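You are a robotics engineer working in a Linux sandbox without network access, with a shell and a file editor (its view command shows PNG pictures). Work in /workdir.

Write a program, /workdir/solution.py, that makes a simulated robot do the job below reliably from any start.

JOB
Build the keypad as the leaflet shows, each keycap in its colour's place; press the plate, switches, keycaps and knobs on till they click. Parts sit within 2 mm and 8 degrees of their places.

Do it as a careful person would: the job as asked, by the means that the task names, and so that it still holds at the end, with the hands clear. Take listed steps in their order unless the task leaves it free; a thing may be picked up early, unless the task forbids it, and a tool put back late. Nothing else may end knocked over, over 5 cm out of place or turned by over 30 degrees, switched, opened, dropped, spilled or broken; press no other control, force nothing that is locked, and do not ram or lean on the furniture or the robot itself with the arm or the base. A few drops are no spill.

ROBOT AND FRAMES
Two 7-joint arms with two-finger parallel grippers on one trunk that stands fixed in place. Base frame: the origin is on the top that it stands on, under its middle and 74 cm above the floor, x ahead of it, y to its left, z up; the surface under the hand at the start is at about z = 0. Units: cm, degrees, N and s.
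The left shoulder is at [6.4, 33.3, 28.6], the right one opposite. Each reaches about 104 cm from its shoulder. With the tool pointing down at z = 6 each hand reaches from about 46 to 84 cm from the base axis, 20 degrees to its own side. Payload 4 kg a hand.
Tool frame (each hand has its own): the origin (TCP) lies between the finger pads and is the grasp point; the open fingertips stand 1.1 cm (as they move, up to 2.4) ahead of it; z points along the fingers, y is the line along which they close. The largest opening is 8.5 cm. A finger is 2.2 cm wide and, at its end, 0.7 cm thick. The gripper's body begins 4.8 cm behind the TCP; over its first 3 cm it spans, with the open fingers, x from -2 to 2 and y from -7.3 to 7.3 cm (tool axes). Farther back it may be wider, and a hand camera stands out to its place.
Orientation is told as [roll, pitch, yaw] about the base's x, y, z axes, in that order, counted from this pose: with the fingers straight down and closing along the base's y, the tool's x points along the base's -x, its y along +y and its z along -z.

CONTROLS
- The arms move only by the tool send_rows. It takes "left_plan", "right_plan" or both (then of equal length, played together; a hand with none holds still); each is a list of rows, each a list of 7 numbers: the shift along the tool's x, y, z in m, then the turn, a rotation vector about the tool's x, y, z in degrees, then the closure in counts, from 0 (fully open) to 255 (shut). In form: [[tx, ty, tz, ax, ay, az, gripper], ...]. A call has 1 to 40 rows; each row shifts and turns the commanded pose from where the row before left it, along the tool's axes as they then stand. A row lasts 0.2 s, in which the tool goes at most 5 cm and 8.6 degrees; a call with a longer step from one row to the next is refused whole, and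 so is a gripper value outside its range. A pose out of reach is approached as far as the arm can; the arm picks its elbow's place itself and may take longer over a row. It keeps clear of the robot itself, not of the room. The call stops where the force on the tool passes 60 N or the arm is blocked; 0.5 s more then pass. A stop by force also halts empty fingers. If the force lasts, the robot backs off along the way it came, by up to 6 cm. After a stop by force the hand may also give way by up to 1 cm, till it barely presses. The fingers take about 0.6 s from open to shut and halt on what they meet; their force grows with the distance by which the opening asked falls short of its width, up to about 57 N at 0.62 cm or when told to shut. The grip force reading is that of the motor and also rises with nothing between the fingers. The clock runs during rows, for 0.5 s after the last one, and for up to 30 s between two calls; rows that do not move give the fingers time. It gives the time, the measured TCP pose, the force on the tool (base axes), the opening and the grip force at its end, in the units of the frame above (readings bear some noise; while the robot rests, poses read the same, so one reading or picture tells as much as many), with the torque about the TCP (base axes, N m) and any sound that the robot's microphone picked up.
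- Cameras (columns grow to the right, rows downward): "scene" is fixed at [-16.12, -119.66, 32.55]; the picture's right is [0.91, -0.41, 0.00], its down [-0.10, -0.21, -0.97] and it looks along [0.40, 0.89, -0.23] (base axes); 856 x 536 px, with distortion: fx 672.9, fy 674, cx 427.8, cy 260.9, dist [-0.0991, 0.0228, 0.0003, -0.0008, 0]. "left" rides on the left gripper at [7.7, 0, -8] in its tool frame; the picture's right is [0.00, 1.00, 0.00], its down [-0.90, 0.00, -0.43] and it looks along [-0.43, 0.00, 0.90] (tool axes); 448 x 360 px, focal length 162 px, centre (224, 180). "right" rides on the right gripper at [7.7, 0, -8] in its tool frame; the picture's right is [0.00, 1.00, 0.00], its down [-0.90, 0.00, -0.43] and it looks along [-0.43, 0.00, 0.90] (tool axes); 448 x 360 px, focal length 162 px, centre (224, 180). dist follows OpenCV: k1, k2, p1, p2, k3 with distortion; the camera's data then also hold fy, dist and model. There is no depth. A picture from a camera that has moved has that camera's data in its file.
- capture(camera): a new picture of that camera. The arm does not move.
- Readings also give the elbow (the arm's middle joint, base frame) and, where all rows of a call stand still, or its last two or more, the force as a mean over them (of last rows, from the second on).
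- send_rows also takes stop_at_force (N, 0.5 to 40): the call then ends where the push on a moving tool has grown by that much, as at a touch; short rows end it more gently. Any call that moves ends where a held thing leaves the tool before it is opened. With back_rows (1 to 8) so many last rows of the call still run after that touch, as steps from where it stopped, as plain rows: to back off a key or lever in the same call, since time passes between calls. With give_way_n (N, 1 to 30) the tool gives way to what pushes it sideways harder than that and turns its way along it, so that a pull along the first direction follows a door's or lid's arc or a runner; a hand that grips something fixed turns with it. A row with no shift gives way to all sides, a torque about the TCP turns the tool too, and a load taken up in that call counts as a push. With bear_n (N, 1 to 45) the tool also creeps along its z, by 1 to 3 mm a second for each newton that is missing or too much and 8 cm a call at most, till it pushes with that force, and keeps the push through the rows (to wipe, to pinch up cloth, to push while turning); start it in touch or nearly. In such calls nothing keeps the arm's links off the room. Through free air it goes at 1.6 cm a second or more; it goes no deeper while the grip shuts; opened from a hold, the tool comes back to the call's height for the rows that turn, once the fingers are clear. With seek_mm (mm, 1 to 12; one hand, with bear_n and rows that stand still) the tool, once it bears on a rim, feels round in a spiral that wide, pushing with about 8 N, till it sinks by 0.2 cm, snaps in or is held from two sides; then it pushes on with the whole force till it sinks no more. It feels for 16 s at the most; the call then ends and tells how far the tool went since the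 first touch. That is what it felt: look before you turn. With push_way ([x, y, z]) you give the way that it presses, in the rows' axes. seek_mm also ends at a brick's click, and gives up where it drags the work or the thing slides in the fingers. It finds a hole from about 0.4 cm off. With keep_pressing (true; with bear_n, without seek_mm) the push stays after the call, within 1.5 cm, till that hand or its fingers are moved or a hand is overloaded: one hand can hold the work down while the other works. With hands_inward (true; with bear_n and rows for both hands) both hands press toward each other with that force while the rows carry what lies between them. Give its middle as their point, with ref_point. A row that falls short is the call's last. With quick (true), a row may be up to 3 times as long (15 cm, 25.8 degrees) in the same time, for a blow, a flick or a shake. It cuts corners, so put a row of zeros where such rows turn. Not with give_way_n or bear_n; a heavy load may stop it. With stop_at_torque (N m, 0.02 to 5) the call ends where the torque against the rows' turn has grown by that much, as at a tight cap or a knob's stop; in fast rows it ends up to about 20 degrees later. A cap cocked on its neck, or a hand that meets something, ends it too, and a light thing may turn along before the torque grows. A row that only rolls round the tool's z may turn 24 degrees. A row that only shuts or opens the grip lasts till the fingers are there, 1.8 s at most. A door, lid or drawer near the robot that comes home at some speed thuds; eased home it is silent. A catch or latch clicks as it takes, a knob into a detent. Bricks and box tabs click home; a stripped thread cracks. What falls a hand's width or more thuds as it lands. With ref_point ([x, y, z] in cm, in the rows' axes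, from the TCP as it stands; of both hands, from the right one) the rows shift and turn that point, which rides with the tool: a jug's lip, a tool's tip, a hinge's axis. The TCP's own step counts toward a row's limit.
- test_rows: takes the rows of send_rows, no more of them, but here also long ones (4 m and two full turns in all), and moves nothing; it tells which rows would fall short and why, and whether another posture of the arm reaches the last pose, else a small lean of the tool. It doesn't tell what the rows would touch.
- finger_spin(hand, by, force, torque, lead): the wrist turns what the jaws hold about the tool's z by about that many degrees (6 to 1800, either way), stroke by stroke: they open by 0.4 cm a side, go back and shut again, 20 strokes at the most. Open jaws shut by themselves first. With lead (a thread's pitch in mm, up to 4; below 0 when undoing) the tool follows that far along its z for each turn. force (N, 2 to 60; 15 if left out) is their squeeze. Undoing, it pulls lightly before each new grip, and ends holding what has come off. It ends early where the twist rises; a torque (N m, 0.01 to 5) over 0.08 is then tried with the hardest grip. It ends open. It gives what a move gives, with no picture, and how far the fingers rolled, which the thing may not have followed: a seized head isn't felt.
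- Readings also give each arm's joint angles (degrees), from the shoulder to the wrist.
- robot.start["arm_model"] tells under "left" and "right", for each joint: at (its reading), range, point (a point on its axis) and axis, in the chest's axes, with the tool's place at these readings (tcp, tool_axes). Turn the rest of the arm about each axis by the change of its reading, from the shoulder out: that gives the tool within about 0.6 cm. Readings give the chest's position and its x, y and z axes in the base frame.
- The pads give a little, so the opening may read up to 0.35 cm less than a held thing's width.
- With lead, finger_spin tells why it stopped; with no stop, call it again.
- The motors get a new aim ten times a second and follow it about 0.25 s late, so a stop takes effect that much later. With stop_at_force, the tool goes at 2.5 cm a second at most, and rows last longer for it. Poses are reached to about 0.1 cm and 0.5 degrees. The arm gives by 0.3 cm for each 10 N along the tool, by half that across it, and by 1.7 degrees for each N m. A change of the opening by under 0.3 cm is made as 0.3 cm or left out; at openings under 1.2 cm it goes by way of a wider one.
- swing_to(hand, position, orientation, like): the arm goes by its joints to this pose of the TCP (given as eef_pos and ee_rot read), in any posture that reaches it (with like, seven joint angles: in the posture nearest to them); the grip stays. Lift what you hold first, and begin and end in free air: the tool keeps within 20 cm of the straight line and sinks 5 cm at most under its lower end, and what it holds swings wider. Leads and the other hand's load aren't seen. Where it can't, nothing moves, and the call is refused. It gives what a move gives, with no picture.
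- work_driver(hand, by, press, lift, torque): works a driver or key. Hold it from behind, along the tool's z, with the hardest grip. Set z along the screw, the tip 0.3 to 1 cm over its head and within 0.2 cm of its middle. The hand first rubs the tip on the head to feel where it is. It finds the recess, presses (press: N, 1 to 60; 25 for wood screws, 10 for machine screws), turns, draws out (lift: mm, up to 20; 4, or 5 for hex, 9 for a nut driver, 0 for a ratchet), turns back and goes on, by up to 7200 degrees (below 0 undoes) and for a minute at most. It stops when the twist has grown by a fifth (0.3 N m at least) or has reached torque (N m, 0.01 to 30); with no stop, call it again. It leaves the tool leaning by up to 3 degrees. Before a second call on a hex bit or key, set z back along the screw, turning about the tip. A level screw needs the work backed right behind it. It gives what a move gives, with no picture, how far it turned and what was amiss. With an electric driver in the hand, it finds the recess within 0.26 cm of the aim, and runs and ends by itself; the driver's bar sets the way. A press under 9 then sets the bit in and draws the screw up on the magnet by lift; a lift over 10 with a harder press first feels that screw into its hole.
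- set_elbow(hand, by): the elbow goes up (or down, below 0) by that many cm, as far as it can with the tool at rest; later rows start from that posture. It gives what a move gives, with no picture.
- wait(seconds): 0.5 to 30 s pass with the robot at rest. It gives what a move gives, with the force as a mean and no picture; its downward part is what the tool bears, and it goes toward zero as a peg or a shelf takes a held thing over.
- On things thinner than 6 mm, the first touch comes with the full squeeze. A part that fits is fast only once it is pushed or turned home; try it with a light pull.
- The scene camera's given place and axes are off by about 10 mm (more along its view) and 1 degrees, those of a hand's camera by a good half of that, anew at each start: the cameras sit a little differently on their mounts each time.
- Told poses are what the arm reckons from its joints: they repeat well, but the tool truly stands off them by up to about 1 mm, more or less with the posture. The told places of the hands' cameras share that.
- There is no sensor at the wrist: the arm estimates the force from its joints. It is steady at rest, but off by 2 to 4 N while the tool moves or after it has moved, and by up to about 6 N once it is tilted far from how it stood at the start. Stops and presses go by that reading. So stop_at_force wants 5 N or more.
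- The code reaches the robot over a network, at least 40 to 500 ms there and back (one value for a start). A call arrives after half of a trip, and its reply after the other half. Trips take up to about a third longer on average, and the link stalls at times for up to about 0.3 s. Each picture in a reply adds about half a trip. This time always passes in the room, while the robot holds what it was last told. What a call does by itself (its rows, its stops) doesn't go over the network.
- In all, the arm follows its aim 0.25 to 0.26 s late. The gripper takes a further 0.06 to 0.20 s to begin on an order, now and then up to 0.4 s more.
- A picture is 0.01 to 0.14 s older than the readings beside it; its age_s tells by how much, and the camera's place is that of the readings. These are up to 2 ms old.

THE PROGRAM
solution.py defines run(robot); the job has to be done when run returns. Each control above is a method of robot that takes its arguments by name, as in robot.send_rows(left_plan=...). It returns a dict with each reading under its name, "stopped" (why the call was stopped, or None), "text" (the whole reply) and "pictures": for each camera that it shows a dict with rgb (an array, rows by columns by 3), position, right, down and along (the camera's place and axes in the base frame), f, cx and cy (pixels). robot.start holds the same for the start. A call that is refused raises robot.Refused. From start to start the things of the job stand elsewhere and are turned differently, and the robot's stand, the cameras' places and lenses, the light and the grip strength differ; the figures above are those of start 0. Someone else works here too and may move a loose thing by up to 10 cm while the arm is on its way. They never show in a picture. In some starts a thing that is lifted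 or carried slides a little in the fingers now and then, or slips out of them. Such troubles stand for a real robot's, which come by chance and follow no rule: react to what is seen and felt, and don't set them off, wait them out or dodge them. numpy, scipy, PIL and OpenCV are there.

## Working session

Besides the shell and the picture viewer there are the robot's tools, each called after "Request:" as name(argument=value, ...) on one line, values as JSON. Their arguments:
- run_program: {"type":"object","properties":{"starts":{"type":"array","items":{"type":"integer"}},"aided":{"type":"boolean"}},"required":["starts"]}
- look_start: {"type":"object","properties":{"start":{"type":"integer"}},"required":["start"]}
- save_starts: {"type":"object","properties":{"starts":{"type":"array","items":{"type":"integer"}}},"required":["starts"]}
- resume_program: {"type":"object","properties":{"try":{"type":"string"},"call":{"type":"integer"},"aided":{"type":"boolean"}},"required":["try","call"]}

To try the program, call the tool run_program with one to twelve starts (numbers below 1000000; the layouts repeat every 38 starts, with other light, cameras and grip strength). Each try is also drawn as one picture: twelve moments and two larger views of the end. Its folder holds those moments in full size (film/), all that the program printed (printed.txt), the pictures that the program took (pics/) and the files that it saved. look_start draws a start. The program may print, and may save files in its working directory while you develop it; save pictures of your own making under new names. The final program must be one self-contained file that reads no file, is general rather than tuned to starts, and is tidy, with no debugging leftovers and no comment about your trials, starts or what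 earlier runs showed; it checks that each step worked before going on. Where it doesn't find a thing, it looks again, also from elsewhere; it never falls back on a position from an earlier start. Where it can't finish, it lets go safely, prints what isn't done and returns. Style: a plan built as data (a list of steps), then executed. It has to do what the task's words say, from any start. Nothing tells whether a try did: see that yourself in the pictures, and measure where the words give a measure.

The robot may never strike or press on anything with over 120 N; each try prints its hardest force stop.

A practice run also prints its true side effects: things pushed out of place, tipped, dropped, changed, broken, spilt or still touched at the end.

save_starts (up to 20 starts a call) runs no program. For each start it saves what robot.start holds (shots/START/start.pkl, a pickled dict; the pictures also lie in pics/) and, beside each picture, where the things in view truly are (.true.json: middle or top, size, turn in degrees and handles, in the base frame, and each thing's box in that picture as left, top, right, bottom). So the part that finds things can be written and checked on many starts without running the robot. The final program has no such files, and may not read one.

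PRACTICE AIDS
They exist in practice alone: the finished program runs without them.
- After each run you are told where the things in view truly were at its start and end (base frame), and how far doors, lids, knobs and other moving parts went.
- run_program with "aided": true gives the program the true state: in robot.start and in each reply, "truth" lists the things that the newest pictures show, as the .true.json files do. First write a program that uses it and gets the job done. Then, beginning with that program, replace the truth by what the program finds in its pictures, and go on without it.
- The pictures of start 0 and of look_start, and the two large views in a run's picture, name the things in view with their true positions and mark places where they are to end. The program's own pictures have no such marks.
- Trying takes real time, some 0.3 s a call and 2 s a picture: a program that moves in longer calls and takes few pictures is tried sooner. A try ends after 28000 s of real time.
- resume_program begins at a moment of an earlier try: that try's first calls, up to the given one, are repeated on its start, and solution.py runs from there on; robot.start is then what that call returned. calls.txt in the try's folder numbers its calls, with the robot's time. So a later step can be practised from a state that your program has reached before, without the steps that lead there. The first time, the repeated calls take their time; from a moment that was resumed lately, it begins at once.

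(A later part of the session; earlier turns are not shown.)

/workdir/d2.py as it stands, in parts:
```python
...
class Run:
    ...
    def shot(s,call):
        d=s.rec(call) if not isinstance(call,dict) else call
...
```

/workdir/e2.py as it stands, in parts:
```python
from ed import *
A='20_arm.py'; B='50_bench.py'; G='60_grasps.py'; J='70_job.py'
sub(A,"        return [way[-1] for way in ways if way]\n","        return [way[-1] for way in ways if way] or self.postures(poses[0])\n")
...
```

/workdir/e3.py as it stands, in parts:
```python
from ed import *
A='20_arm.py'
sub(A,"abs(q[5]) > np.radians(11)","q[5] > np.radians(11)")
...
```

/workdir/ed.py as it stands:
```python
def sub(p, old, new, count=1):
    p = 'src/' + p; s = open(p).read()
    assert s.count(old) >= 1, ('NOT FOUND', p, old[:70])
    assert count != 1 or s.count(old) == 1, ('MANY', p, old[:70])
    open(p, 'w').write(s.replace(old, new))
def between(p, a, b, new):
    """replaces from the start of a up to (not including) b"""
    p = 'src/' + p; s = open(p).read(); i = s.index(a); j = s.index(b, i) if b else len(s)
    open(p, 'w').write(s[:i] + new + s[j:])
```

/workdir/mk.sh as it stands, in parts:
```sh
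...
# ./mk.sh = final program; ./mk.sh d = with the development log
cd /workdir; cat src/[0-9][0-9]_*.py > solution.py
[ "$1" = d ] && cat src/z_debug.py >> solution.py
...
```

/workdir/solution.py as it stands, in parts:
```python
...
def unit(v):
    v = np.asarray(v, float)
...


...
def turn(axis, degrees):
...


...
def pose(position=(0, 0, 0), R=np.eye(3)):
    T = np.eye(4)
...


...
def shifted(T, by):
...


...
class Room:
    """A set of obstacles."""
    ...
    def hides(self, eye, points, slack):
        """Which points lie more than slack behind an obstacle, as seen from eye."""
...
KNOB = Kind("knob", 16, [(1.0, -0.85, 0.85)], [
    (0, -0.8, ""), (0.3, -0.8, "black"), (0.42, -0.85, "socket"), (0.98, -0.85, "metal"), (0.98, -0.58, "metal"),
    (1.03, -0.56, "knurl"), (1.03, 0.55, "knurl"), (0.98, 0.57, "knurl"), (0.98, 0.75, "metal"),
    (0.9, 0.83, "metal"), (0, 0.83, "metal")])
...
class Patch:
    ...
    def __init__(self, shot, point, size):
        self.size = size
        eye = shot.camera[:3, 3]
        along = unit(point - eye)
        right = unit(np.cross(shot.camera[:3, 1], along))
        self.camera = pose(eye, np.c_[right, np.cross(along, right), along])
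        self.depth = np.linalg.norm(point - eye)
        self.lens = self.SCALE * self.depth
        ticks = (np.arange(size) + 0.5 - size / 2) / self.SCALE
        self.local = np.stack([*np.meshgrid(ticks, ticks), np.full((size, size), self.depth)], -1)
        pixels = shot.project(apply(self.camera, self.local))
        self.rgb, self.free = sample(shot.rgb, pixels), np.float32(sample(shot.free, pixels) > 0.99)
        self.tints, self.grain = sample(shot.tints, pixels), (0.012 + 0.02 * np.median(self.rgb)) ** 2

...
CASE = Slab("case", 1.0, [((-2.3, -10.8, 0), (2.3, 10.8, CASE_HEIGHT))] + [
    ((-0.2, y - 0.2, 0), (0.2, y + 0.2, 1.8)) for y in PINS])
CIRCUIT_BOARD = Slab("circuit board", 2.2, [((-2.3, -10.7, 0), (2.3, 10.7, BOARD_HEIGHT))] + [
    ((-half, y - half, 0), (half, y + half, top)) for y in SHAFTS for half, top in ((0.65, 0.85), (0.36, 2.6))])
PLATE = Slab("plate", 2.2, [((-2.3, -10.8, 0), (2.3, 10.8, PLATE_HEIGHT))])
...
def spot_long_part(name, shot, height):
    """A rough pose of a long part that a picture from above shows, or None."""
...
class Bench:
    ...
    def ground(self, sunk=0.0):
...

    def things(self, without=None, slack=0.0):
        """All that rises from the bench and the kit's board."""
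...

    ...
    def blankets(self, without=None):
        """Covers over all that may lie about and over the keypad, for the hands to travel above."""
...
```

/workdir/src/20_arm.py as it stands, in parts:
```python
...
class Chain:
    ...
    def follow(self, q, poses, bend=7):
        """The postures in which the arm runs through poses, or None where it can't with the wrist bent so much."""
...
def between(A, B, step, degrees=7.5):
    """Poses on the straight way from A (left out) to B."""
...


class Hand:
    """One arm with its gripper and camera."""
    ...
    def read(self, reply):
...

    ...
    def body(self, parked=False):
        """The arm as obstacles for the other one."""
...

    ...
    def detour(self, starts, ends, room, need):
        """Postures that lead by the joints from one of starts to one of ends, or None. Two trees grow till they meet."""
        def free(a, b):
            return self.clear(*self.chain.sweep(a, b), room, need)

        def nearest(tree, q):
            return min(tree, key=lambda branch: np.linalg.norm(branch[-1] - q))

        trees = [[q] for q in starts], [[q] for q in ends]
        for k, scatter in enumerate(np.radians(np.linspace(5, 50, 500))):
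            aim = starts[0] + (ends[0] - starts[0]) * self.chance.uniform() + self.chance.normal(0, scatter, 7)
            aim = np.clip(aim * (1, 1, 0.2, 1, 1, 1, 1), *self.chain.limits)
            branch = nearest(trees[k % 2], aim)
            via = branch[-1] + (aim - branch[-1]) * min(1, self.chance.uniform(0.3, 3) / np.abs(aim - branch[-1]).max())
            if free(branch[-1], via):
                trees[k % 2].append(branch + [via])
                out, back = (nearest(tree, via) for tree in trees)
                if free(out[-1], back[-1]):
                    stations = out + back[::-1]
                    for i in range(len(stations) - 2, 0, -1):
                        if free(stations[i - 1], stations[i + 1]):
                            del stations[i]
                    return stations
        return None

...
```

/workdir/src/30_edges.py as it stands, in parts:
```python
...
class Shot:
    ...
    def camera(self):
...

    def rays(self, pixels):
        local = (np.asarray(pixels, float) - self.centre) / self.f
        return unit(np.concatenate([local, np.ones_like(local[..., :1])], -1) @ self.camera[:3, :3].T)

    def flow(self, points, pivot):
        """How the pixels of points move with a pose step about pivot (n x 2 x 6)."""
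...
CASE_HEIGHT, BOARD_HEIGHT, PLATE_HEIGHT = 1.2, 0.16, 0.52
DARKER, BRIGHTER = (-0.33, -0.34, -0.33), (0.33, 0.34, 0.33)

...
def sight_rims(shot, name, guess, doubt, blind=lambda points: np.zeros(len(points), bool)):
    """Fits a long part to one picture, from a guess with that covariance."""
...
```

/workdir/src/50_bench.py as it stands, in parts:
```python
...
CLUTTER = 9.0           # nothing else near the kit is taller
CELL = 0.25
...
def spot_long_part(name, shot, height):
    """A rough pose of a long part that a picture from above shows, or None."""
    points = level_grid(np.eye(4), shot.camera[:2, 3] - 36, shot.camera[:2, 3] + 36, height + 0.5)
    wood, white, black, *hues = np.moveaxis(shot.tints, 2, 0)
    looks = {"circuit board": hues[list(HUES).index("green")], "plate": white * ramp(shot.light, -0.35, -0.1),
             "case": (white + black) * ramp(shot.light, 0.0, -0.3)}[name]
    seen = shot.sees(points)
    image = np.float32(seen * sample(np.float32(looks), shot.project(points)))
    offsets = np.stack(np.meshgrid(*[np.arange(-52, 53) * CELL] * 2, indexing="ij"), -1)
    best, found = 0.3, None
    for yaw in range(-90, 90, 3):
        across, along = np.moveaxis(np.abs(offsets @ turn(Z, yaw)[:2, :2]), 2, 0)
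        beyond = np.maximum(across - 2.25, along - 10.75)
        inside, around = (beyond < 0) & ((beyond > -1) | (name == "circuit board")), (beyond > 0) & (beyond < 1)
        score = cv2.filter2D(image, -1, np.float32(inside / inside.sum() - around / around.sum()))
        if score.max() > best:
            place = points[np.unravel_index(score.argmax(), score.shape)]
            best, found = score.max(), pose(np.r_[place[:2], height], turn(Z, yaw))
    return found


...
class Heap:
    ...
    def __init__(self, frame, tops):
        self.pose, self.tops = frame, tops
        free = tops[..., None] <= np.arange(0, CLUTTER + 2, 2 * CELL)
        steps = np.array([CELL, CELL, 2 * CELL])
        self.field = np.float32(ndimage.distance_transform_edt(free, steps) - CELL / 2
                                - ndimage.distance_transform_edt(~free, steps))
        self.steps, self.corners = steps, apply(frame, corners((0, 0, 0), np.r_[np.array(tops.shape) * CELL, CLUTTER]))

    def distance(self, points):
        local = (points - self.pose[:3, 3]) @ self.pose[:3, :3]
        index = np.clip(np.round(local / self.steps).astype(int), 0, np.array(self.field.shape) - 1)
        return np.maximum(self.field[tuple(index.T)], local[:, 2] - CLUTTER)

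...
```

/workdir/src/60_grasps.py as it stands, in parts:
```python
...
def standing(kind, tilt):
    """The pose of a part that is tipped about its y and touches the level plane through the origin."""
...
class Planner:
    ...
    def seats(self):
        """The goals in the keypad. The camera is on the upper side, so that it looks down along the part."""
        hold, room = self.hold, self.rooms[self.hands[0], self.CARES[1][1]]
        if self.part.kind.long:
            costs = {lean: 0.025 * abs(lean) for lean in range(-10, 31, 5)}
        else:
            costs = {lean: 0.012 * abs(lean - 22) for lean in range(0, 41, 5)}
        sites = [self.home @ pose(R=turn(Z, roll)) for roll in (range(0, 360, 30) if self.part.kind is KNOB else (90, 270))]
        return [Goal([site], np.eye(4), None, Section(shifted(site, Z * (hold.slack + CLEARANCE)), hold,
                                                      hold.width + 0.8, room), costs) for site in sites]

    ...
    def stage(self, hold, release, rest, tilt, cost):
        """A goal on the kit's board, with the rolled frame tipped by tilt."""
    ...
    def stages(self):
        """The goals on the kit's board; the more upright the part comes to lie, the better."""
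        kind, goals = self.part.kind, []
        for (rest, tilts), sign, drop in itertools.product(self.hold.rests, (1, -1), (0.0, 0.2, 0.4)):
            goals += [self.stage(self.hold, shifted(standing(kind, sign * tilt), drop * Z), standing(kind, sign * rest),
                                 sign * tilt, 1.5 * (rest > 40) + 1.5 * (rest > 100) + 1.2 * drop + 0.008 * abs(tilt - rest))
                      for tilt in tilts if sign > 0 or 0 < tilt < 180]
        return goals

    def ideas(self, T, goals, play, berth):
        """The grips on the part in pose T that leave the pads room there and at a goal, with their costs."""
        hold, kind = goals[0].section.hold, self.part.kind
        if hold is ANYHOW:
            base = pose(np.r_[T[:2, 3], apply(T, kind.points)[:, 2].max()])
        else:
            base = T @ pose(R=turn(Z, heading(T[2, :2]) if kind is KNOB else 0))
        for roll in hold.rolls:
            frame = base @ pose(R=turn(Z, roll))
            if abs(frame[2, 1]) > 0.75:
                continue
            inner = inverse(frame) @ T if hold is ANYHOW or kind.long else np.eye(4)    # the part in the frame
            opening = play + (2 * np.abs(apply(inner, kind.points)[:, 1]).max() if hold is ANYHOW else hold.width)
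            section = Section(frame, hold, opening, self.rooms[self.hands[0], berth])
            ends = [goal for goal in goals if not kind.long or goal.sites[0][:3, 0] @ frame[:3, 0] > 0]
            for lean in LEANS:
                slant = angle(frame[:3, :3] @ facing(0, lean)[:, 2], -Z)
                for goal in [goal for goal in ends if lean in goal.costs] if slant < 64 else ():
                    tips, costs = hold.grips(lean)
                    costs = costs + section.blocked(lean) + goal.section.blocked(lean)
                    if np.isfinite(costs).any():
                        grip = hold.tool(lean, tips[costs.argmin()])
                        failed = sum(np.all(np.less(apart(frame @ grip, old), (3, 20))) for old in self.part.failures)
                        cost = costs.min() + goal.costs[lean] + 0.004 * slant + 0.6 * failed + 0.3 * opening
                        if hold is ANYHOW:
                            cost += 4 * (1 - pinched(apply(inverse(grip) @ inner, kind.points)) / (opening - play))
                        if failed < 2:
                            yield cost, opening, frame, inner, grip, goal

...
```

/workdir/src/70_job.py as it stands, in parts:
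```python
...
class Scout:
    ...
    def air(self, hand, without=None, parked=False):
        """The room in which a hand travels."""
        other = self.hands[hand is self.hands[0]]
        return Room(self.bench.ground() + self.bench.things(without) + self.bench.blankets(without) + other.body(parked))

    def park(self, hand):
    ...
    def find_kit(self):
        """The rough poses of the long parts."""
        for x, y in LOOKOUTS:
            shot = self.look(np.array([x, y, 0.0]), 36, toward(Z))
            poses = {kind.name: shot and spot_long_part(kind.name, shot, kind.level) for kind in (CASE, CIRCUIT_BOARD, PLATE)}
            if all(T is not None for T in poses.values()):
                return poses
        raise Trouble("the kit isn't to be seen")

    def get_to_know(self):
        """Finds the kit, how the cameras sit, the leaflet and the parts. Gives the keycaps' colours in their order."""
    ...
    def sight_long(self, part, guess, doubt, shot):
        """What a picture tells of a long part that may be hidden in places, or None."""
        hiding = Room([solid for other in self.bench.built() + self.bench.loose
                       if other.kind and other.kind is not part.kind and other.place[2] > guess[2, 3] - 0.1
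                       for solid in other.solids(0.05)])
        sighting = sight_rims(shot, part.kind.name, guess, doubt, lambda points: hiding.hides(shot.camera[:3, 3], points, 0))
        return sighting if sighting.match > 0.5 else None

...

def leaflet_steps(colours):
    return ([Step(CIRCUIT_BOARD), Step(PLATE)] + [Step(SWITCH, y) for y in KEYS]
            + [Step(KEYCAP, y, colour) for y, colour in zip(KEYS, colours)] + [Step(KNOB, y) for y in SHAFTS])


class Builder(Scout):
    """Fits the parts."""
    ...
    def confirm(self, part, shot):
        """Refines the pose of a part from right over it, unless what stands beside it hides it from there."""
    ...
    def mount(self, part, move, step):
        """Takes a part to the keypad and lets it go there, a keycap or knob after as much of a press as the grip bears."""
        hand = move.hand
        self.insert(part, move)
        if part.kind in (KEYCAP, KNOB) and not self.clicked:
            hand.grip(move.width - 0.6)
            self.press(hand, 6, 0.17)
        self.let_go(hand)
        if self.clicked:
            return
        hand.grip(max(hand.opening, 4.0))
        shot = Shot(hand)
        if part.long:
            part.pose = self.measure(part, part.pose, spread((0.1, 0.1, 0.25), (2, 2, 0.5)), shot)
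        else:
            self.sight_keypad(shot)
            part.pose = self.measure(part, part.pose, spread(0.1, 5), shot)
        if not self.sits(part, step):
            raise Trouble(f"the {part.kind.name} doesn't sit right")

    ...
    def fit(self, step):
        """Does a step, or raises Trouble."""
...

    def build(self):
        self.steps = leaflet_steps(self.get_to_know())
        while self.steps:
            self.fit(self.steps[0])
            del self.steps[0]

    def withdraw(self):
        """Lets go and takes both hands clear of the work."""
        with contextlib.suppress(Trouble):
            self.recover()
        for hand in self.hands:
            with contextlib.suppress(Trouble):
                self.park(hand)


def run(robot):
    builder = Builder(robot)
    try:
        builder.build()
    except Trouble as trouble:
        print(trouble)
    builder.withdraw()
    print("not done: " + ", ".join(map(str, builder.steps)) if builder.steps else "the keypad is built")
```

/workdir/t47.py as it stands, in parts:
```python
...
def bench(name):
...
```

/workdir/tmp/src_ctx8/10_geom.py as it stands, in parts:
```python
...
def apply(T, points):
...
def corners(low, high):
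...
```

```bash
cd /workdir && cat > tmp/e.py <<'EOF'
from ed import *
sub('20_arm.py', '"""Postures that lead by the joints from one of starts to one of ends, or None. Two trees grow till they meet."""', '"""Postures that lead by the joints from one of starts to one of ends, or None. It grows two trees."""')
sub('60_grasps.py', """        sites = [self.home @ pose(R=turn(Z, roll)) for roll in (range(0, 360, 30) if self.part.kind is KNOB else (90, 270))]
""", """        rolls = range(0, 360, 30) if self.part.kind is KNOB else (90, 270)
        sites = [self.home @ pose(R=turn(Z, roll)) for roll in rolls]
""")
between('60_grasps.py', "        kind, goals = self.part.kind, []\n", "    def ideas(", """        kind, goals = self.part.kind, []
        for (rest, tilts), sign, drop in itertools.product(self.hold.rests, (1, -1), (0.0, 0.2, 0.4)):
            cost = 1.5 * (rest > 40) + 1.5 * (rest > 100) + 1.2 * drop
            goals += [self.stage(self.hold, shifted(standing(kind, sign * tilt), drop * Z), standing(kind, sign * rest),
                                 sign * tilt, cost + 0.008 * abs(tilt - rest))
                      for tilt in tilts if sign > 0 or 0 < tilt < 180]
        return goals

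""")
sub('70_job.py', """        return Room(self.bench.ground() + self.bench.things(without) + self.bench.blankets(without) + other.body(parked))
""", """        bench = self.bench
        return Room(bench.ground() + bench.things(without) + bench.blankets(without) + other.body(parked))
""")
sub('70_job.py', """            poses = {kind.name: shot and spot_long_part(kind.name, shot, kind.level) for kind in (CASE, CIRCUIT_BOARD, PLATE)}
""", """            poses = {kind.name: shot and spot_long_part(kind.name, shot, kind.level)
                     for kind in (CASE, CIRCUIT_BOARD, PLATE)}
""")
sub('70_job.py', """        sighting = sight_rims(shot, part.kind.name, guess, doubt, lambda points: hiding.hides(shot.camera[:3, 3], points, 0))
""", """        eye = shot.camera[:3, 3]
        sighting = sight_rims(shot, part.kind.name, guess, doubt, lambda points: hiding.hides(eye, points, 0))
""")
sub('70_job.py', '"""Takes a part to the keypad and lets it go there, a keycap or knob after as much of a press as the grip bears."""', '"""Takes a part to its seat and lets it go, a keycap or knob after as hard a press as the grip bears."""')
between('70_job.py', "    def build(self):", "    def withdraw(self):", '''    def execute(self, steps):
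        self.steps = list(steps)
        while self.steps:
            self.fit(self.steps[0])
            del self.steps[0]

''')
between('70_job.py', "def run(robot):", None, '''def run(robot):
    builder = Builder(robot)
    try:
        plan = leaflet_steps(builder.get_to_know())
        builder.execute(plan)
    except Trouble as trouble:
        print(trouble)
    finally:
        builder.withdraw()
        print("not done: " + ", ".join(map(str, builder.steps)) if builder.steps else "the keypad is built")
''')
sub('70_job.py', "def leaflet_steps(colours):\n", 'def leaflet_steps(colours):\n    """The plan: the parts in the leaflet\'s order, with the keycaps\' colours from left to right."""\n')
sub('30_edges.py', """    def rays(self, pixels):
        local = (np.asarray(pixels, float) - self.centre) / self.f
        return unit(np.concatenate([local, np.ones_like(local[..., :1])], -1) @ self.camera[:3, :3].T)

""", "")
sub('30_edges.py', "DARKER, BRIGHTER = (-0.33, -0.34, -0.33), (0.33, 0.34, 0.33)", "DARKER = (-0.33, -0.34, -0.33)")
import glob
for f in sorted(glob.glob('src/[0-9][0-9]_*.py')):
    s=open(f).read().strip('\n')+'\n'
    open(f,'w').write(s if '00_' in f else '\n\n'+s)
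EOF
./py -c "exec(open('tmp/e.py').read())"; grep -n "\.rays(\|BRIGHTER" src/[0-9]*.py; ./mk.sh; awk 'length>120{print FILENAME": "FNR": "length}' solution.py
cat > unused.py <<'EOF'
import ast,re,collections
s=open('solution.py').read(); t=ast.parse(s)
names=collections.Counter(re.findall(r'[A-Za-z_]\w*',s))
for n in ast.walk(t):
    if isinstance(n,(ast.FunctionDef,ast.ClassDef)) and names[n.name]<2: print('unused def',n.name)
    if isinstance(n,ast.Attribute) and isinstance(n.ctx,ast.Store) and not any(isinstance(m,ast.Attribute) and m.attr==n.attr and isinstance(m.ctx,ast.Load) for m in ast.walk(t)): print('unread attr',n.attr)
    if isinstance(n,ast.Name) and isinstance(n.ctx,ast.Store) and n.id.isupper() and names[n.id]<2: print('unused const',n.id)
    if isinstance(n,ast.FunctionDef):
        L={m.id for m in ast.walk(n) if isinstance(m,ast.Name) and isinstance(m.ctx,ast.Load)}
        for m in ast.walk(n):
            v=m.id if isinstance(m,ast.Name) and isinstance(m.ctx,ast.Store) else m.arg if isinstance(m,ast.arg) else None
            if v and v not in L and v not in('_','self'): print('unused local',n.name,v)
import builtins
defined={n.id for n in ast.walk(t) if isinstance(n,ast.Name) and isinstance(n.ctx,ast.Store)}|{n.name for n in ast.walk(t) if isinstance(n,(ast.FunctionDef,ast.ClassDef,ast.ExceptHandler))}|{n.arg for n in ast.walk(t) if isinstance(n,ast.arg)}|{(a.asname or a.name) for n in ast.walk(t) if isinstance(n,(ast.Import,ast.ImportFrom)) for a in n.names}|set(dir(builtins))
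print('undefined',{n.id for n in ast.walk(t) if isinstance(n,ast.Name)}-defined)
EOF
./py unused.py; wc -l solution.py
```

```text
unused local spot_long_part wood
unused local afresh stances
unused local endwise stances
unused local __init__ sums
unused local __init__ sums
unused def __str__
unread attr tops
undefined set()
2488 solution.py
```

```bash
cd /workdir && cat > tmp/e.py <<'EOF'
from ed import *
sub('50_bench.py', "        self.pose, self.tops = frame, tops\n", "        self.pose, self.steps = frame, np.array([CELL, CELL, 2 * CELL])\n")
between('50_bench.py', "        steps = np.array([CELL, CELL, 2 * CELL])\n", "    def distance(self, points):\n        local = (points", """        self.field = np.float32(ndimage.distance_transform_edt(free, self.steps) - CELL / 2
                                - ndimage.distance_transform_edt(~free, self.steps))
        self.corners = apply(frame, corners((0, 0, 0), np.r_[np.array(tops.shape) * CELL, CLUTTER]))

""")
sub('50_bench.py', "    wood, white, black, *hues =", "    _, white, black, *hues =")
EOF
./py -c "exec(open('tmp/e.py').read())"; ./mk.sh d; rm -rf tmp/src_ctx9; cp -r src tmp/src_ctx9
timeout 500 ./py t25.py q 20 31
```

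```text
20: transfers 5, 64s
  shove ('right', array([ 14.5, -31.5,   3.1]), array([-0.62, -0.17, -0.77]), array([-0.8,  2.9,  0. ])) 4s
  switch [ 11.7 -27.2] tilt 107 y-3: r o2.6 [y54 l-38 s0]->[y90 l-9 s0] at [ 28. -19.] rel 136 rest 136 drop -0.0 | r o2.6 [y90 l61 s0]->[y90 l-35 s0] at [ 28. -19.] rel 39 rest 30 drop 0.0 | l o2.6 [y-90 l-10 s0]->[y-90 l20 s0] | 24s
  keycap [ 38.2 -67. ] tilt 180 y5: r o2.9 [y-117 l-20 s0]->[y90 l59 s0] at [ 30. -56.] rel 100 rest 93 drop 0.0 | r o2.9 [y90 l-3 s0]->[y90 l50 s0] at [ 30. -56.] rel 39 rest 0 drop 0.0 | r o2.9 [y89 l29 s0]->[y89 l29 s0] | 9s
31: transfers 2, 33s
  switch [ 37.2 -13.5] tilt 118 y-3: r o2.6 [y-167 l-1 s0]->[y90 l-37 s0] at [ 32. -15.] rel 82 rest 75 drop 0.0 | r o2.6 [y-90 l-45 s0]->[y90 l-1 s0] at [ 32. -15.] rel 30 rest 30 drop -0.0 | r o2.6 [y89 l-16 s0]->[y89 l14 s0] | 10s
```

Request:
run_program(starts=[69,58,43,44,45,54,61,40,41,46], aided=true)

```text
start 69: the program ran to its end; ended at 1395 s after 710 calls; force stops 0; side effects: none; picture: runs/033_start69/film.png
truly, at the start (base frame, cm): keypad circuit board middle [31.3, -30.4, 3.5], turned -90.0 degrees; switch plate middle [31.3, -55.6, 2.5], turned -90.0 degrees; key switch middle [14.0, -16.9, 0.7], turned 78.0 degrees; key switch middle [17.0, -40.6, 1.9], turned -27.0 degrees; key switch middle [37.2, -13.5, 0.7], turned -167.0 degrees; key switch middle [32.6, -7.8, 0.9], turned 82.0 degrees; key switch middle [17.1, -29.2, 1.9], turned -154.0 degrees; key switch middle [16.6, -13.2, 1.9], turned -155.0 degrees; square keycap middle [26.5, -41.7, 1.6], turned 93.0 degrees; square keycap middle [20.0, -63.3, 1.6], turned 6.0 degrees; square keycap middle [21.2, -56.4, 1.6], turned -146.0 degrees; square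 keycap middle [28.7, -32.5, 1.6], turned 157.0 degrees; square keycap middle [35.0, -78.4, 0.6], turned 98.0 degrees; encoder knob middle [21.0, -27.2, 1.9], turned 38.0 degrees; encoder knob middle [32.9, -74.2, 1.9], turned -40.0 degrees; keypad leaflet middle [45.9, -41.9, 13.3], turned -90.0 degrees
truly, at the end (base frame, cm): keypad circuit board middle [21.8, -43.1, 3.5], turned -90.0 degrees; switch plate middle [21.8, -43.1, 2.6], turned -90.0 degrees; key switch middle [21.8, -48.3, 3.0], turned 1.0 degrees; square keycap middle [21.8, -37.8, 4.1], turned -89.0 degrees; square keycap middle [21.8, -39.9, 4.1], turned 0.0 degrees; square keycap middle [21.8, -42.0, 4.1], turned 1.0 degrees; square keycap middle [21.8, -44.1, 4.1], turned -89.0 degrees; square keycap middle [21.8, -46.2, 4.1], turned 90.0 degrees; square keycap middle [21.8, -48.3, 4.1], turned -90.0 degrees; encoder knob middle [21.8, -34.9, 4.4], turned 1.0 degrees; encoder knob middle [21.7, -51.3, 4.4], turned 33.0 degrees; address label middle [19.8, -85.5, 7.5], turned -90.0 degrees; label feeder middle [24.6, -85.5, 3.8], turned -90.0 degrees; badge tin middle [27.0, -3.0, 0.9], turned -100.0 degrees; dice pack middle [19.0, -3.0, 0.9], turned -86.0 degrees; keypad case middle [21.8, -43.1, 1.9], turned -90.0 degrees
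the keypad is built
calls 707 shots 109 sim 1394 cpu 139 real 2192

start 58: the program ran to its end; ended at 475 s after 212 calls; force stops 0; side effects: none; picture: runs/033_start58/film.png
truly, at the start (base frame, cm): keypad circuit board middle [31.3, -30.4, 3.5], turned -90.0 degrees; switch plate middle [31.3, -55.6, 2.5], turned -90.0 degrees; key switch middle [11.9, -38.3, 0.7], turned 168.0 degrees; key switch middle [17.1, -46.2, 1.9], turned 135.0 degrees; key switch middle [12.4, -29.8, 0.7], turned -126.0 degrees; key switch middle [20.3, -27.2, 1.8], turned -25.0 degrees; key switch middle [22.8, -7.6, 0.9], turned 69.0 degrees; square keycap middle [34.9, -71.5, 1.6], turned 119.0 degrees; square keycap middle [22.7, -69.1, 1.6], turned -143.0 degrees; square keycap middle [31.0, -72.7, 1.6], turned -76.0 degrees; square keycap middle [14.8, -71.3, 0.6], turned 83.0 degrees; square keycap middle [29.3, -41.9, 1.6], turned 14.0 degrees; square keycap middle [38.2, -67.0, 0.6], turned -117.0 degrees; encoder knob middle [21.1, -14.8, 1.9], turned 136.0 degrees; encoder knob middle [26.1, -73.6, 1.9], turned 98.0 degrees; address label middle [19.8, -85.5, 7.5], turned -90.0 degrees
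truly, at the end (base frame, cm): keypad circuit board middle [21.1, -43.0, 3.8], turned -87.0 degrees; switch plate middle [31.3, -55.6, 2.5], turned -90.0 degrees; key switch middle [11.9, -38.3, 0.7], turned 168.0 degrees; key switch middle [17.1, -46.2, 1.9], turned 135.0 degrees; key switch middle [12.4, -29.8, 0.7], turned -126.0 degrees; key switch middle [20.3, -27.1, 1.8], turned -25.0 degrees; key switch middle [22.8, -7.6, 0.9], turned 69.0 degrees; square keycap middle [34.8, -71.5, 1.6], turned 119.0 degrees; square keycap middle [22.7, -69.1, 1.6], turned -143.0 degrees; square keycap middle [30.9, -72.7, 1.6], turned -76.0 degrees; square keycap middle [14.8, -71.3, 0.6], turned 83.0 degrees; square keycap middle [29.3, -41.9, 1.6], turned 14.0 degrees; square keycap middle [38.2, -67.0, 0.6], turned -117.0 degrees; encoder knob middle [21.1, -14.8, 1.9], turned 136.0 degrees; encoder knob middle [26.0, -73.6, 1.9], turned 98.0 degrees; address label middle [19.8, -85.5, 7.5], turned -90.0 degrees
circuit board: the circuit board isn't where it should be
circuit board: the circuit board isn't where it should be
circuit board: the circuit board isn't where it should be
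circuit board: the fingers miss the circuit board
circuit board: the fingers miss the circuit board
circuit board: no hand gets at the circuit board
circuit board: the fingers miss the circuit board
circuit board: the fingers miss the circuit board
circuit board: the fingers miss the circuit board
circuit board: the fingers miss the circuit board
circuit board: no hand gets at the circuit board
circuit board: the fingers miss the circuit board
the circuit board can't be fitted
not done: circuit board, plate, switch at +5.2, switch at +3.2, switch at +1.1, switch at -1.1, switch at -3.2, switch at -5.2, green keycap at +5.2, yellow keycap at +3.2, red keycap at +1.1, blue keycap at -1.1, purple keycap at -3.2, orange keycap at -5.2, knob at +8.2, knob at -8.2
calls 212 shots 60 sim 475 cpu 67 real 749

start 43: the program ran to its end; ended at 1638 s after 728 calls; force stops 0; side effects: none; picture: runs/033_start43/film.png
truly, at the start (base frame, cm): keypad circuit board middle [31.3, -30.4, 3.5], turned -90.0 degrees; switch plate middle [31.3, -55.6, 2.5], turned -90.0 degrees; key switch middle [37.4, -15.0, 0.7], turned -90.0 degrees; key switch middle [28.7, -15.4, 1.9], turned 61.0 degrees; key switch middle [26.3, -22.0, 1.9], turned 72.0 degrees; key switch middle [28.4, -9.3, 0.9], turned -113.0 degrees; key switch middle [26.9, -42.0, 1.9], turned 94.0 degrees; square keycap middle [16.8, -68.3, 1.6], turned -60.0 degrees; square keycap middle [27.1, -77.0, 0.6], turned 147.0 degrees; square keycap middle [18.6, -74.7, 1.6], turned 64.0 degrees; square keycap middle [25.2, -69.8, 1.6], turned -91.0 degrees; square keycap middle [27.2, -54.4, 1.6], turned 71.0 degrees; square keycap middle [27.1, -33.9, 1.6], turned 151.0 degrees; encoder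 knob middle [14.7, -40.4, 1.2], turned -122.0 degrees; encoder knob middle [33.0, -76.3, 0.9], turned 74.0 degrees; address label middle [19.8, -85.5, 7.5], turned -90.0 degrees
truly, at the end (base frame, cm): keypad circuit board middle [21.8, -43.0, 3.5], turned -90.0 degrees; switch plate middle [21.7, -43.0, 2.6], turned -90.0 degrees; key switch middle [21.7, -46.2, 3.0], turned 0.0 degrees; key switch middle [21.7, -39.9, 3.0], turned -90.0 degrees; key switch middle [21.7, -42.0, 3.0], turned -180.0 degrees; key switch middle [21.7, -37.8, 3.0], turned 90.0 degrees; key switch middle [21.7, -44.1, 3.0], turned 90.0 degrees; key switch middle [21.8, -48.3, 3.0], turned 90.0 degrees; square keycap middle [21.7, -37.8, 4.1], turned -90.0 degrees; square keycap middle [21.7, -39.9, 4.1], turned -90.0 degrees; square keycap middle [21.7, -42.0, 4.1], turned -90.0 degrees; square keycap middle [21.7, -44.1, 4.1], turned 0.0 degrees; square keycap middle [21.7, -46.2, 4.1], turned 90.0 degrees; square keycap middle [21.8, -48.3, 4.1], turned 90.0 degrees; encoder knob middle [21.7, -34.8, 4.4], turned -153.0 degrees; encoder knob middle [21.8, -51.2, 4.4], turned -98.0 degrees
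the keypad is built
calls 722 shots 114 sim 1638 cpu 179 real 2419

start 44: the program ran to its end; ended at 1954 s after 900 calls; force stops 0; side effects: none; picture: runs/033_start44/film.png
truly, at the start (base frame, cm): keypad circuit board middle [31.3, -30.4, 3.5], turned -90.0 degrees; switch plate middle [31.3, -55.6, 2.5], turned -90.0 degrees; key switch middle [26.5, -8.6, 0.9], turned -33.0 degrees; key switch middle [22.5, -26.6, 1.9], turned -148.0 degrees; key switch middle [37.4, -18.0, 0.7], turned -41.0 degrees; key switch middle [19.0, -16.7, 2.5], turned 11.0 degrees; key switch middle [29.8, -11.3, 1.9], turned -173.0 degrees; key switch middle [14.0, -35.6, 0.7], turned -170.0 degrees; square keycap middle [30.3, -38.8, 1.6], turned 133.0 degrees; square keycap middle [33.0, -76.9, 0.6], turned 85.0 degrees; square keycap middle [26.8, -44.7, 1.6], turned 65.0 degrees; square keycap middle [25.5, -62.9, 1.6], turned -19.0 degrees; square keycap middle [31.9, -73.0, 1.6], turned 75.0 degrees; encoder knob middle [24.0, -13.1, 1.9], turned -157.0 degrees; encoder knob middle [28.5, -77.0, 0.9], turned 82.0 degrees; keypad leaflet middle [45.5, -43.4, 13.3], turned -92.0 degrees
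truly, at the end (base frame, cm): keypad circuit board middle [21.7, -43.0, 3.5], turned -90.0 degrees; switch plate middle [21.7, -43.0, 2.6], turned -90.0 degrees; key switch middle [21.7, -37.7, 3.0], turned -180.0 degrees; key switch middle [21.7, -44.0, 3.0], turned -90.0 degrees; key switch middle [21.7, -46.1, 3.0], turned -90.0 degrees; key switch middle [21.7, -41.9, 3.0], turned -90.0 degrees; key switch middle [21.7, -39.8, 3.0], turned 90.0 degrees; key switch middle [21.7, -48.2, 3.0], turned -90.0 degrees; square keycap middle [21.7, -37.7, 4.1], turned -179.0 degrees; square keycap middle [21.7, -39.8, 4.1], turned -89.0 degrees; square keycap middle [21.7, -41.9, 4.1], turned 90.0 degrees; square keycap middle [21.7, -44.0, 4.1], turned -180.0 degrees; square keycap middle [21.7, -46.1, 4.1], turned -179.0 degrees; square keycap middle [21.7, -48.2, 4.1], turned 0.0 degrees; encoder knob middle [21.7, -34.8, 4.4], turned -167.0 degrees; encoder knob middle [21.7, -51.2, 4.4], turned -97.0 degrees
switch at -3.2: the switch doesn't sit right
switch at -3.2: the fingers meet something by the switch
red keycap at +1.1: the keycap doesn't go in
the keypad is built
calls 891 shots 154 sim 1954 cpu 186 real 2667

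start 45: the program ran to its end; ended at 1288 s after 618 calls; force stops 0; side effects: none; picture: runs/033_start45/film.png
truly, at the start (base frame, cm): keypad circuit board middle [31.3, -30.4, 3.5], turned -90.0 degrees; switch plate middle [31.3, -55.6, 2.5], turned -90.0 degrees; key switch middle [34.0, -9.4, 0.9], turned -18.0 degrees; key switch middle [25.9, -26.0, 1.9], turned 53.0 degrees; key switch middle [16.8, -44.5, 1.9], turned 77.0 degrees; key switch middle [28.1, -15.5, 1.9], turned -141.0 degrees; key switch middle [27.2, -11.7, 1.9], turned -149.0 degrees; key switch middle [12.0, -49.0, 0.7], turned 60.0 degrees; square keycap middle [28.7, -74.7, 1.6], turned 41.0 degrees; square keycap middle [27.6, -60.3, 1.6], turned 147.0 degrees; square keycap middle [32.8, -72.8, 1.6], turned -29.0 degrees; square keycap middle [28.5, -69.2, 1.6], turned -97.0 degrees; square keycap middle [24.0, -73.4, 1.6], turned 160.0 degrees; square keycap middle [18.4, -71.2, 1.6], turned 27.0 degrees; encoder knob middle [20.2, -13.5, 1.9], turned 84.0 degrees; encoder knob middle [36.1, -66.9, 0.9], turned 18.0 degrees
truly, at the end (base frame, cm): keypad circuit board middle [21.7, -43.0, 3.5], turned -90.0 degrees; switch plate middle [21.7, -43.0, 2.6], turned -90.0 degrees; key switch middle [21.7, -37.7, 3.0], turned 180.0 degrees; key switch middle [21.7, -44.0, 3.0], turned 0.0 degrees; key switch middle [21.7, -46.1, 3.0], turned 0.0 degrees; key switch middle [21.7, -41.9, 3.0], turned 0.0 degrees; key switch middle [21.7, -39.8, 3.0], turned -90.0 degrees; key switch middle [21.6, -48.2, 3.0], turned 90.0 degrees; square keycap middle [21.7, -37.7, 4.1], turned 180.0 degrees; square keycap middle [21.7, -39.8, 4.1], turned -2.0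 degrees; square keycap middle [21.7, -41.9, 4.1], turned 179.0 degrees; square keycap middle [21.7, -44.0, 4.1], turned -91.0 degrees; square keycap middle [21.7, -46.1, 4.1], turned -180.0 degrees; square keycap middle [21.6, -48.2, 4.1], turned 89.0 degrees; encoder knob middle [21.7, -34.8, 4.4], turned 19.0 degrees; encoder knob middle [21.6, -51.2, 4.4], turned -114.0 degrees
the keypad is built
calls 613 shots 99 sim 1288 cpu 121 real 1979

start 54: the program ran to its end; ended at 1809 s after 844 calls; force stops 0; side effects: none; picture: runs/033_start54/film.png
truly, at the start (base frame, cm): keypad circuit board middle [31.3, -30.4, 3.5], turned -90.0 degrees; switch plate middle [31.3, -55.6, 2.5], turned -90.0 degrees; key switch middle [25.1, -11.9, 1.9], turned -79.0 degrees; key switch middle [14.1, -36.5, 0.8], turned 166.0 degrees; key switch middle [28.9, -14.5, 1.9], turned -140.0 degrees; key switch middle [19.6, -7.7, 0.7], turned -23.0 degrees; key switch middle [26.5, -34.6, 1.9], turned -91.0 degrees; key switch middle [15.1, -15.8, 0.9], turned 177.0 degrees; square keycap middle [32.7, -78.1, 0.6], turned 107.0 degrees; square keycap middle [27.8, -57.2, 1.6], turned -171.0 degrees; square keycap middle [23.7, -73.0, 1.6], turned -33.0 degrees; square keycap middle [13.3, -58.7, 0.6], turned -100.0 degrees; square keycap middle [18.1, -65.3, 1.6], turned -107.0 degrees; square keycap middle [27.2, -76.9, 0.6], turned 9.0 degrees; encoder knob middle [33.4, -12.2, 1.9], turned 16.0 degrees; encoder knob middle [14.8, -72.1, 1.0], turned -91.0 degrees
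truly, at the end (base frame, cm): keypad circuit board middle [21.6, -43.0, 3.5], turned -90.0 degrees; switch plate middle [21.6, -43.0, 2.6], turned -90.0 degrees; key switch middle [21.6, -48.3, 3.0], turned 90.0 degrees; key switch middle [21.6, -39.9, 3.0], turned 180.0 degrees; key switch middle [21.6, -46.2, 3.0], turned -90.0 degrees; key switch middle [21.6, -44.1, 3.0], turned 180.0 degrees; key switch middle [21.6, -42.0, 3.0], turned -90.0 degrees; square keycap middle [21.7, -37.8, 4.1], turned -90.0 degrees; square keycap middle [21.6, -39.9, 4.1], turned -90.0 degrees; square keycap middle [21.6, -42.0, 4.1], turned -179.0 degrees; square keycap middle [21.6, -44.1, 4.1], turned 0.0 degrees; square keycap middle [21.6, -46.2, 4.1], turned -90.0 degrees; square keycap middle [21.6, -48.3, 4.1], turned 180.0 degrees; encoder knob middle [21.6, -34.8, 4.4], turned 41.0 degrees; encoder knob middle [21.6, -51.2, 4.4], turned -169.0 degrees; address label middle [19.8, -85.5, 7.5], turned -90.0 degrees
the keypad is built
calls 843 shots 126 sim 1809 cpu 172 real 2576

start 61: the program ran to its end; ended at 1593 s after 702 calls; force stops 0; side effects: none; picture: runs/033_start61/film.png
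truly, at the start (base frame, cm): keypad circuit board middle [31.3, -30.4, 3.5], turned -90.0 degrees; switch plate middle [31.3, -55.6, 2.5], turned -90.0 degrees; key switch middle [36.2, -14.9, 0.9], turned 157.0 degrees; key switch middle [26.2, -48.5, 1.9], turned -94.0 degrees; key switch middle [18.5, -56.5, 1.9], turned 3.0 degrees; key switch middle [26.9, -35.7, 1.9], turned 100.0 degrees; key switch middle [15.0, -9.1, 0.9], turned -117.0 degrees; key switch middle [16.5, -40.2, 1.9], turned -114.0 degrees; square keycap middle [30.3, -34.4, 1.6], turned 55.0 degrees; square keycap middle [20.9, -74.7, 1.6], turned -12.0 degrees; square keycap middle [34.4, -74.3, 1.6], turned 78.0 degrees; square keycap middle [36.2, -69.9, 0.6], turned 113.0 degrees; square keycap middle [23.3, -68.6, 1.6], turned 36.0 degrees; square keycap middle [14.9, -74.6, 0.6], turned -173.0 degrees; encoder knob middle [16.4, -20.8, 1.9], turned -47.0 degrees; encoder knob middle [29.2, -72.4, 1.9], turned -110.0 degrees
truly, at the end (base frame, cm): keypad circuit board middle [21.7, -43.0, 3.5], turned -90.0 degrees; switch plate middle [21.7, -43.0, 2.6], turned -90.0 degrees; key switch middle [21.7, -39.9, 3.0], turned 90.0 degrees; key switch middle [21.7, -46.2, 3.0], turned -180.0 degrees; key switch middle [21.7, -48.3, 3.0], turned 0.0 degrees; key switch middle [21.7, -42.0, 3.0], turned 90.0 degrees; key switch middle [21.7, -37.8, 3.0], turned -90.0 degrees; key switch middle [21.7, -44.1, 3.0], turned -180.0 degrees; square keycap middle [21.7, -37.8, 4.1], turned 90.0 degrees; square keycap middle [21.7, -39.9, 4.1], turned 179.0 degrees; square keycap middle [21.7, -42.0, 4.1], turned -90.0 degrees; square keycap middle [21.7, -44.1, 4.1], turned -179.0 degrees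; square keycap middle [21.7, -46.2, 4.1], turned -90.0 degrees; square keycap middle [21.7, -48.3, 4.1], turned -90.0 degrees; encoder knob middle [21.7, -34.8, 4.4], turned -107.0 degrees; encoder knob middle [21.7, -51.2, 4.4], turned -13.0 degrees
the keypad is built
calls 697 shots 132 sim 1593 cpu 132 real 2203

start 40: the program ran to its end; ended at 1717 s after 850 calls; force stops 0; side effects: none; picture: runs/033_start40/film.png
truly, at the start (base frame, cm): keypad circuit board middle [31.3, -30.4, 3.5], turned -90.0 degrees; switch plate middle [31.3, -55.6, 2.5], turned -90.0 degrees; key switch middle [23.0, -17.1, 1.8], turned 164.0 degrees; key switch middle [34.6, -14.5, 1.9], turned -144.0 degrees; key switch middle [38.0, -21.2, 0.8], turned 19.0 degrees; key switch middle [15.1, -31.8, 0.7], turned 124.0 degrees; square keycap middle [28.2, -40.1, 1.6], turned 89.0 degrees; square keycap middle [28.0, -65.6, 1.6], turned -175.0 degrees; square keycap middle [31.9, -77.5, 0.6], turned 91.0 degrees; square keycap middle [16.7, -47.4, 1.6], turned 122.0 degrees; square keycap middle [27.1, -57.8, 1.6], turned 159.0 degrees; square keycap middle [16.4, -68.9, 1.6], turned -109.0 degrees; encoder knob middle [25.3, -11.5, 1.9], turned 34.0 degrees; encoder knob middle [15.0, -53.0, 1.0], turned 91.0 degrees; address label middle [19.8, -85.5, 7.5], turned -90.0 degrees; label feeder middle [24.6, -85.5, 3.8], turned -90.0 degrees
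truly, at the end (base frame, cm): keypad circuit board middle [21.7, -43.1, 3.5], turned -90.0 degrees; switch plate middle [21.7, -43.1, 2.6], turned -90.0 degrees; key switch middle [21.7, -44.2, 3.0], turned 90.0 degrees; key switch middle [21.7, -40.0, 3.0], turned -90.0 degrees; key switch middle [21.7, -42.1, 3.0], turned -90.0 degrees; key switch middle [21.7, -37.9, 3.0], turned -180.0 degrees; key switch middle [21.7, -46.3, 3.0], turned 90.0 degrees; key switch middle [21.7, -48.4, 3.0], turned -90.0 degrees; square keycap middle [21.7, -37.9, 4.1], turned 90.0 degrees; square keycap middle [21.7, -40.0, 4.1], turned 0.0 degrees; square keycap middle [21.7, -42.1, 4.1], turned -90.0 degrees; square keycap middle [21.7, -44.2, 4.1], turned 91.0 degrees; square keycap middle [21.7, -46.3, 4.1], turned -180.0 degrees; square keycap middle [21.7, -48.4, 4.1], turned 90.0 degrees; encoder knob middle [21.7, -34.9, 4.4], turned 31.0 degrees; encoder knob middle [21.7, -51.3, 4.4], turned -172.0 degrees
switch at -3.2: the switch isn't where it should be
switch at -5.2: it slips out of the fingers
the keypad is built
calls 847 shots 128 sim 1717 cpu 216 real 2530

start 41: the program ran to its end; ended at 1820 s after 865 calls; force stops 0; side effects: none; picture: runs/033_start41/film.png
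truly, at the start (base frame, cm): keypad circuit board middle [31.3, -30.4, 3.5], turned -90.0 degrees; switch plate middle [31.3, -55.6, 2.5], turned -90.0 degrees; key switch middle [16.6, -26.5, 1.9], turned -96.0 degrees; key switch middle [16.7, -8.1, 0.9], turned 81.0 degrees; key switch middle [37.6, -10.8, 0.7], turned -140.0 degrees; key switch middle [23.0, -9.6, 0.9], turned 158.0 degrees; key switch middle [26.2, -29.0, 1.9], turned -18.0 degrees; key switch middle [17.3, -44.6, 1.9], turned 4.0 degrees; square keycap middle [13.2, -56.0, 0.6], turned -67.0 degrees; square keycap middle [17.0, -48.3, 1.6], turned 111.0 degrees; square keycap middle [23.6, -76.9, 0.6], turned 165.0 degrees; square keycap middle [17.2, -76.0, 1.0], turned 68.0 degrees; square keycap middle [27.3, -45.0, 1.6], turned 171.0 degrees; square keycap middle [28.6, -40.5, 1.6], turned -85.0 degrees; encoder knob middle [20.8, -24.2, 1.9], turned 59.0 degrees; encoder knob middle [20.6, -63.5, 1.9], turned 153.0 degrees
truly, at the end (base frame, cm): keypad circuit board middle [21.6, -43.1, 3.5], turned -90.0 degrees; switch plate middle [21.6, -43.0, 2.6], turned -90.0 degrees; key switch middle [21.6, -39.9, 3.0], turned 0.0 degrees; key switch middle [21.6, -37.8, 3.0], turned -90.0 degrees; key switch middle [21.6, -46.2, 3.0], turned 0.0 degrees; key switch middle [21.6, -48.3, 3.0], turned -180.0 degrees; key switch middle [21.6, -42.0, 3.0], turned -90.0 degrees; key switch middle [21.6, -44.1, 3.0], turned -90.0 degrees; square keycap middle [21.6, -37.8, 4.1], turned 0.0 degrees; square keycap middle [21.6, -39.9, 4.1], turned -180.0 degrees; square keycap middle [21.6, -42.0, 4.1], turned 0.0 degrees; square keycap middle [21.6, -44.1, 4.1], turned 180.0 degrees; square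 keycap middle [21.6, -46.2, 4.1], turned -180.0 degrees; square keycap middle [21.6, -48.3, 4.1], turned 180.0 degrees; encoder knob middle [21.6, -34.9, 4.4], turned 16.0 degrees; encoder knob middle [21.6, -51.3, 4.4], turned -117.0 degrees
switch at -5.2: it slips out of the fingers
yellow keycap at +3.2: it slips out of the fingers
the keypad is built
calls 859 shots 132 sim 1820 cpu 189 real 2740

start 46: the program ran to its end; ended at 1773 s after 831 calls; force stops 0; side effects: none; picture: runs/033_start46/film.png
truly, at the start (base frame, cm): keypad circuit board middle [31.3, -30.4, 3.5], turned -90.0 degrees; switch plate middle [31.3, -55.6, 2.5], turned -90.0 degrees; key switch middle [36.1, -20.2, 0.8], turned -2.0 degrees; key switch middle [22.5, -22.3, 1.9], turned -105.0 degrees; key switch middle [13.8, -43.7, 0.7], turned 110.0 degrees; key switch middle [18.2, -8.3, 0.8], turned 83.0 degrees; key switch middle [13.9, -50.1, 0.7], turned -157.0 degrees; square keycap middle [27.8, -74.5, 1.6], turned -71.0 degrees; square keycap middle [28.5, -38.7, 1.6], turned -26.0 degrees; square keycap middle [24.1, -76.3, 0.9], turned -167.0 degrees; square keycap middle [35.9, -74.2, 1.0], turned 93.0 degrees; square keycap middle [34.6, -77.9, 0.6], turned 7.0 degrees; square keycap middle [24.7, -64.3, 1.6], turned 88.0 degrees; encoder knob middle [31.9, -9.6, 0.9], turned -11.0 degrees; encoder knob middle [17.8, -67.9, 1.9], turned 138.0 degrees; address label middle [19.8, -85.5, 7.5], turned -90.0 degrees
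truly, at the end (base frame, cm): keypad circuit board middle [21.7, -43.1, 3.5], turned -90.0 degrees; switch plate middle [21.7, -43.1, 2.6], turned -90.0 degrees; key switch middle [21.7, -40.0, 3.0], turned 0.0 degrees; key switch middle [21.7, -42.1, 3.0], turned 180.0 degrees; key switch middle [21.7, -46.3, 3.0], turned -180.0 degrees; key switch middle [21.7, -37.9, 3.0], turned -90.0 degrees; key switch middle [21.7, -44.2, 3.0], turned -90.0 degrees; key switch middle [21.7, -48.4, 3.0], turned -180.0 degrees; square keycap middle [21.7, -37.9, 4.1], turned 92.0 degrees; square keycap middle [21.7, -40.0, 4.1], turned 0.0 degrees; square keycap middle [21.7, -42.1, 4.1], turned -90.0 degrees; square keycap middle [21.7, -44.2, 4.1], turned 179.0 degrees; square keycap middle [21.7, -46.3, 4.1], turned 180.0 degrees; square keycap middle [21.7, -48.4, 4.1], turned 90.0 degrees; encoder knob middle [21.7, -34.9, 4.4], turned 19.0 degrees; encoder knob middle [21.7, -51.3, 4.4], turned -141.0 degrees
switch at +3.2: it slips out of the fingers
the keypad is built
calls 826 shots 125 sim 1772 cpu 187 real 2456
```

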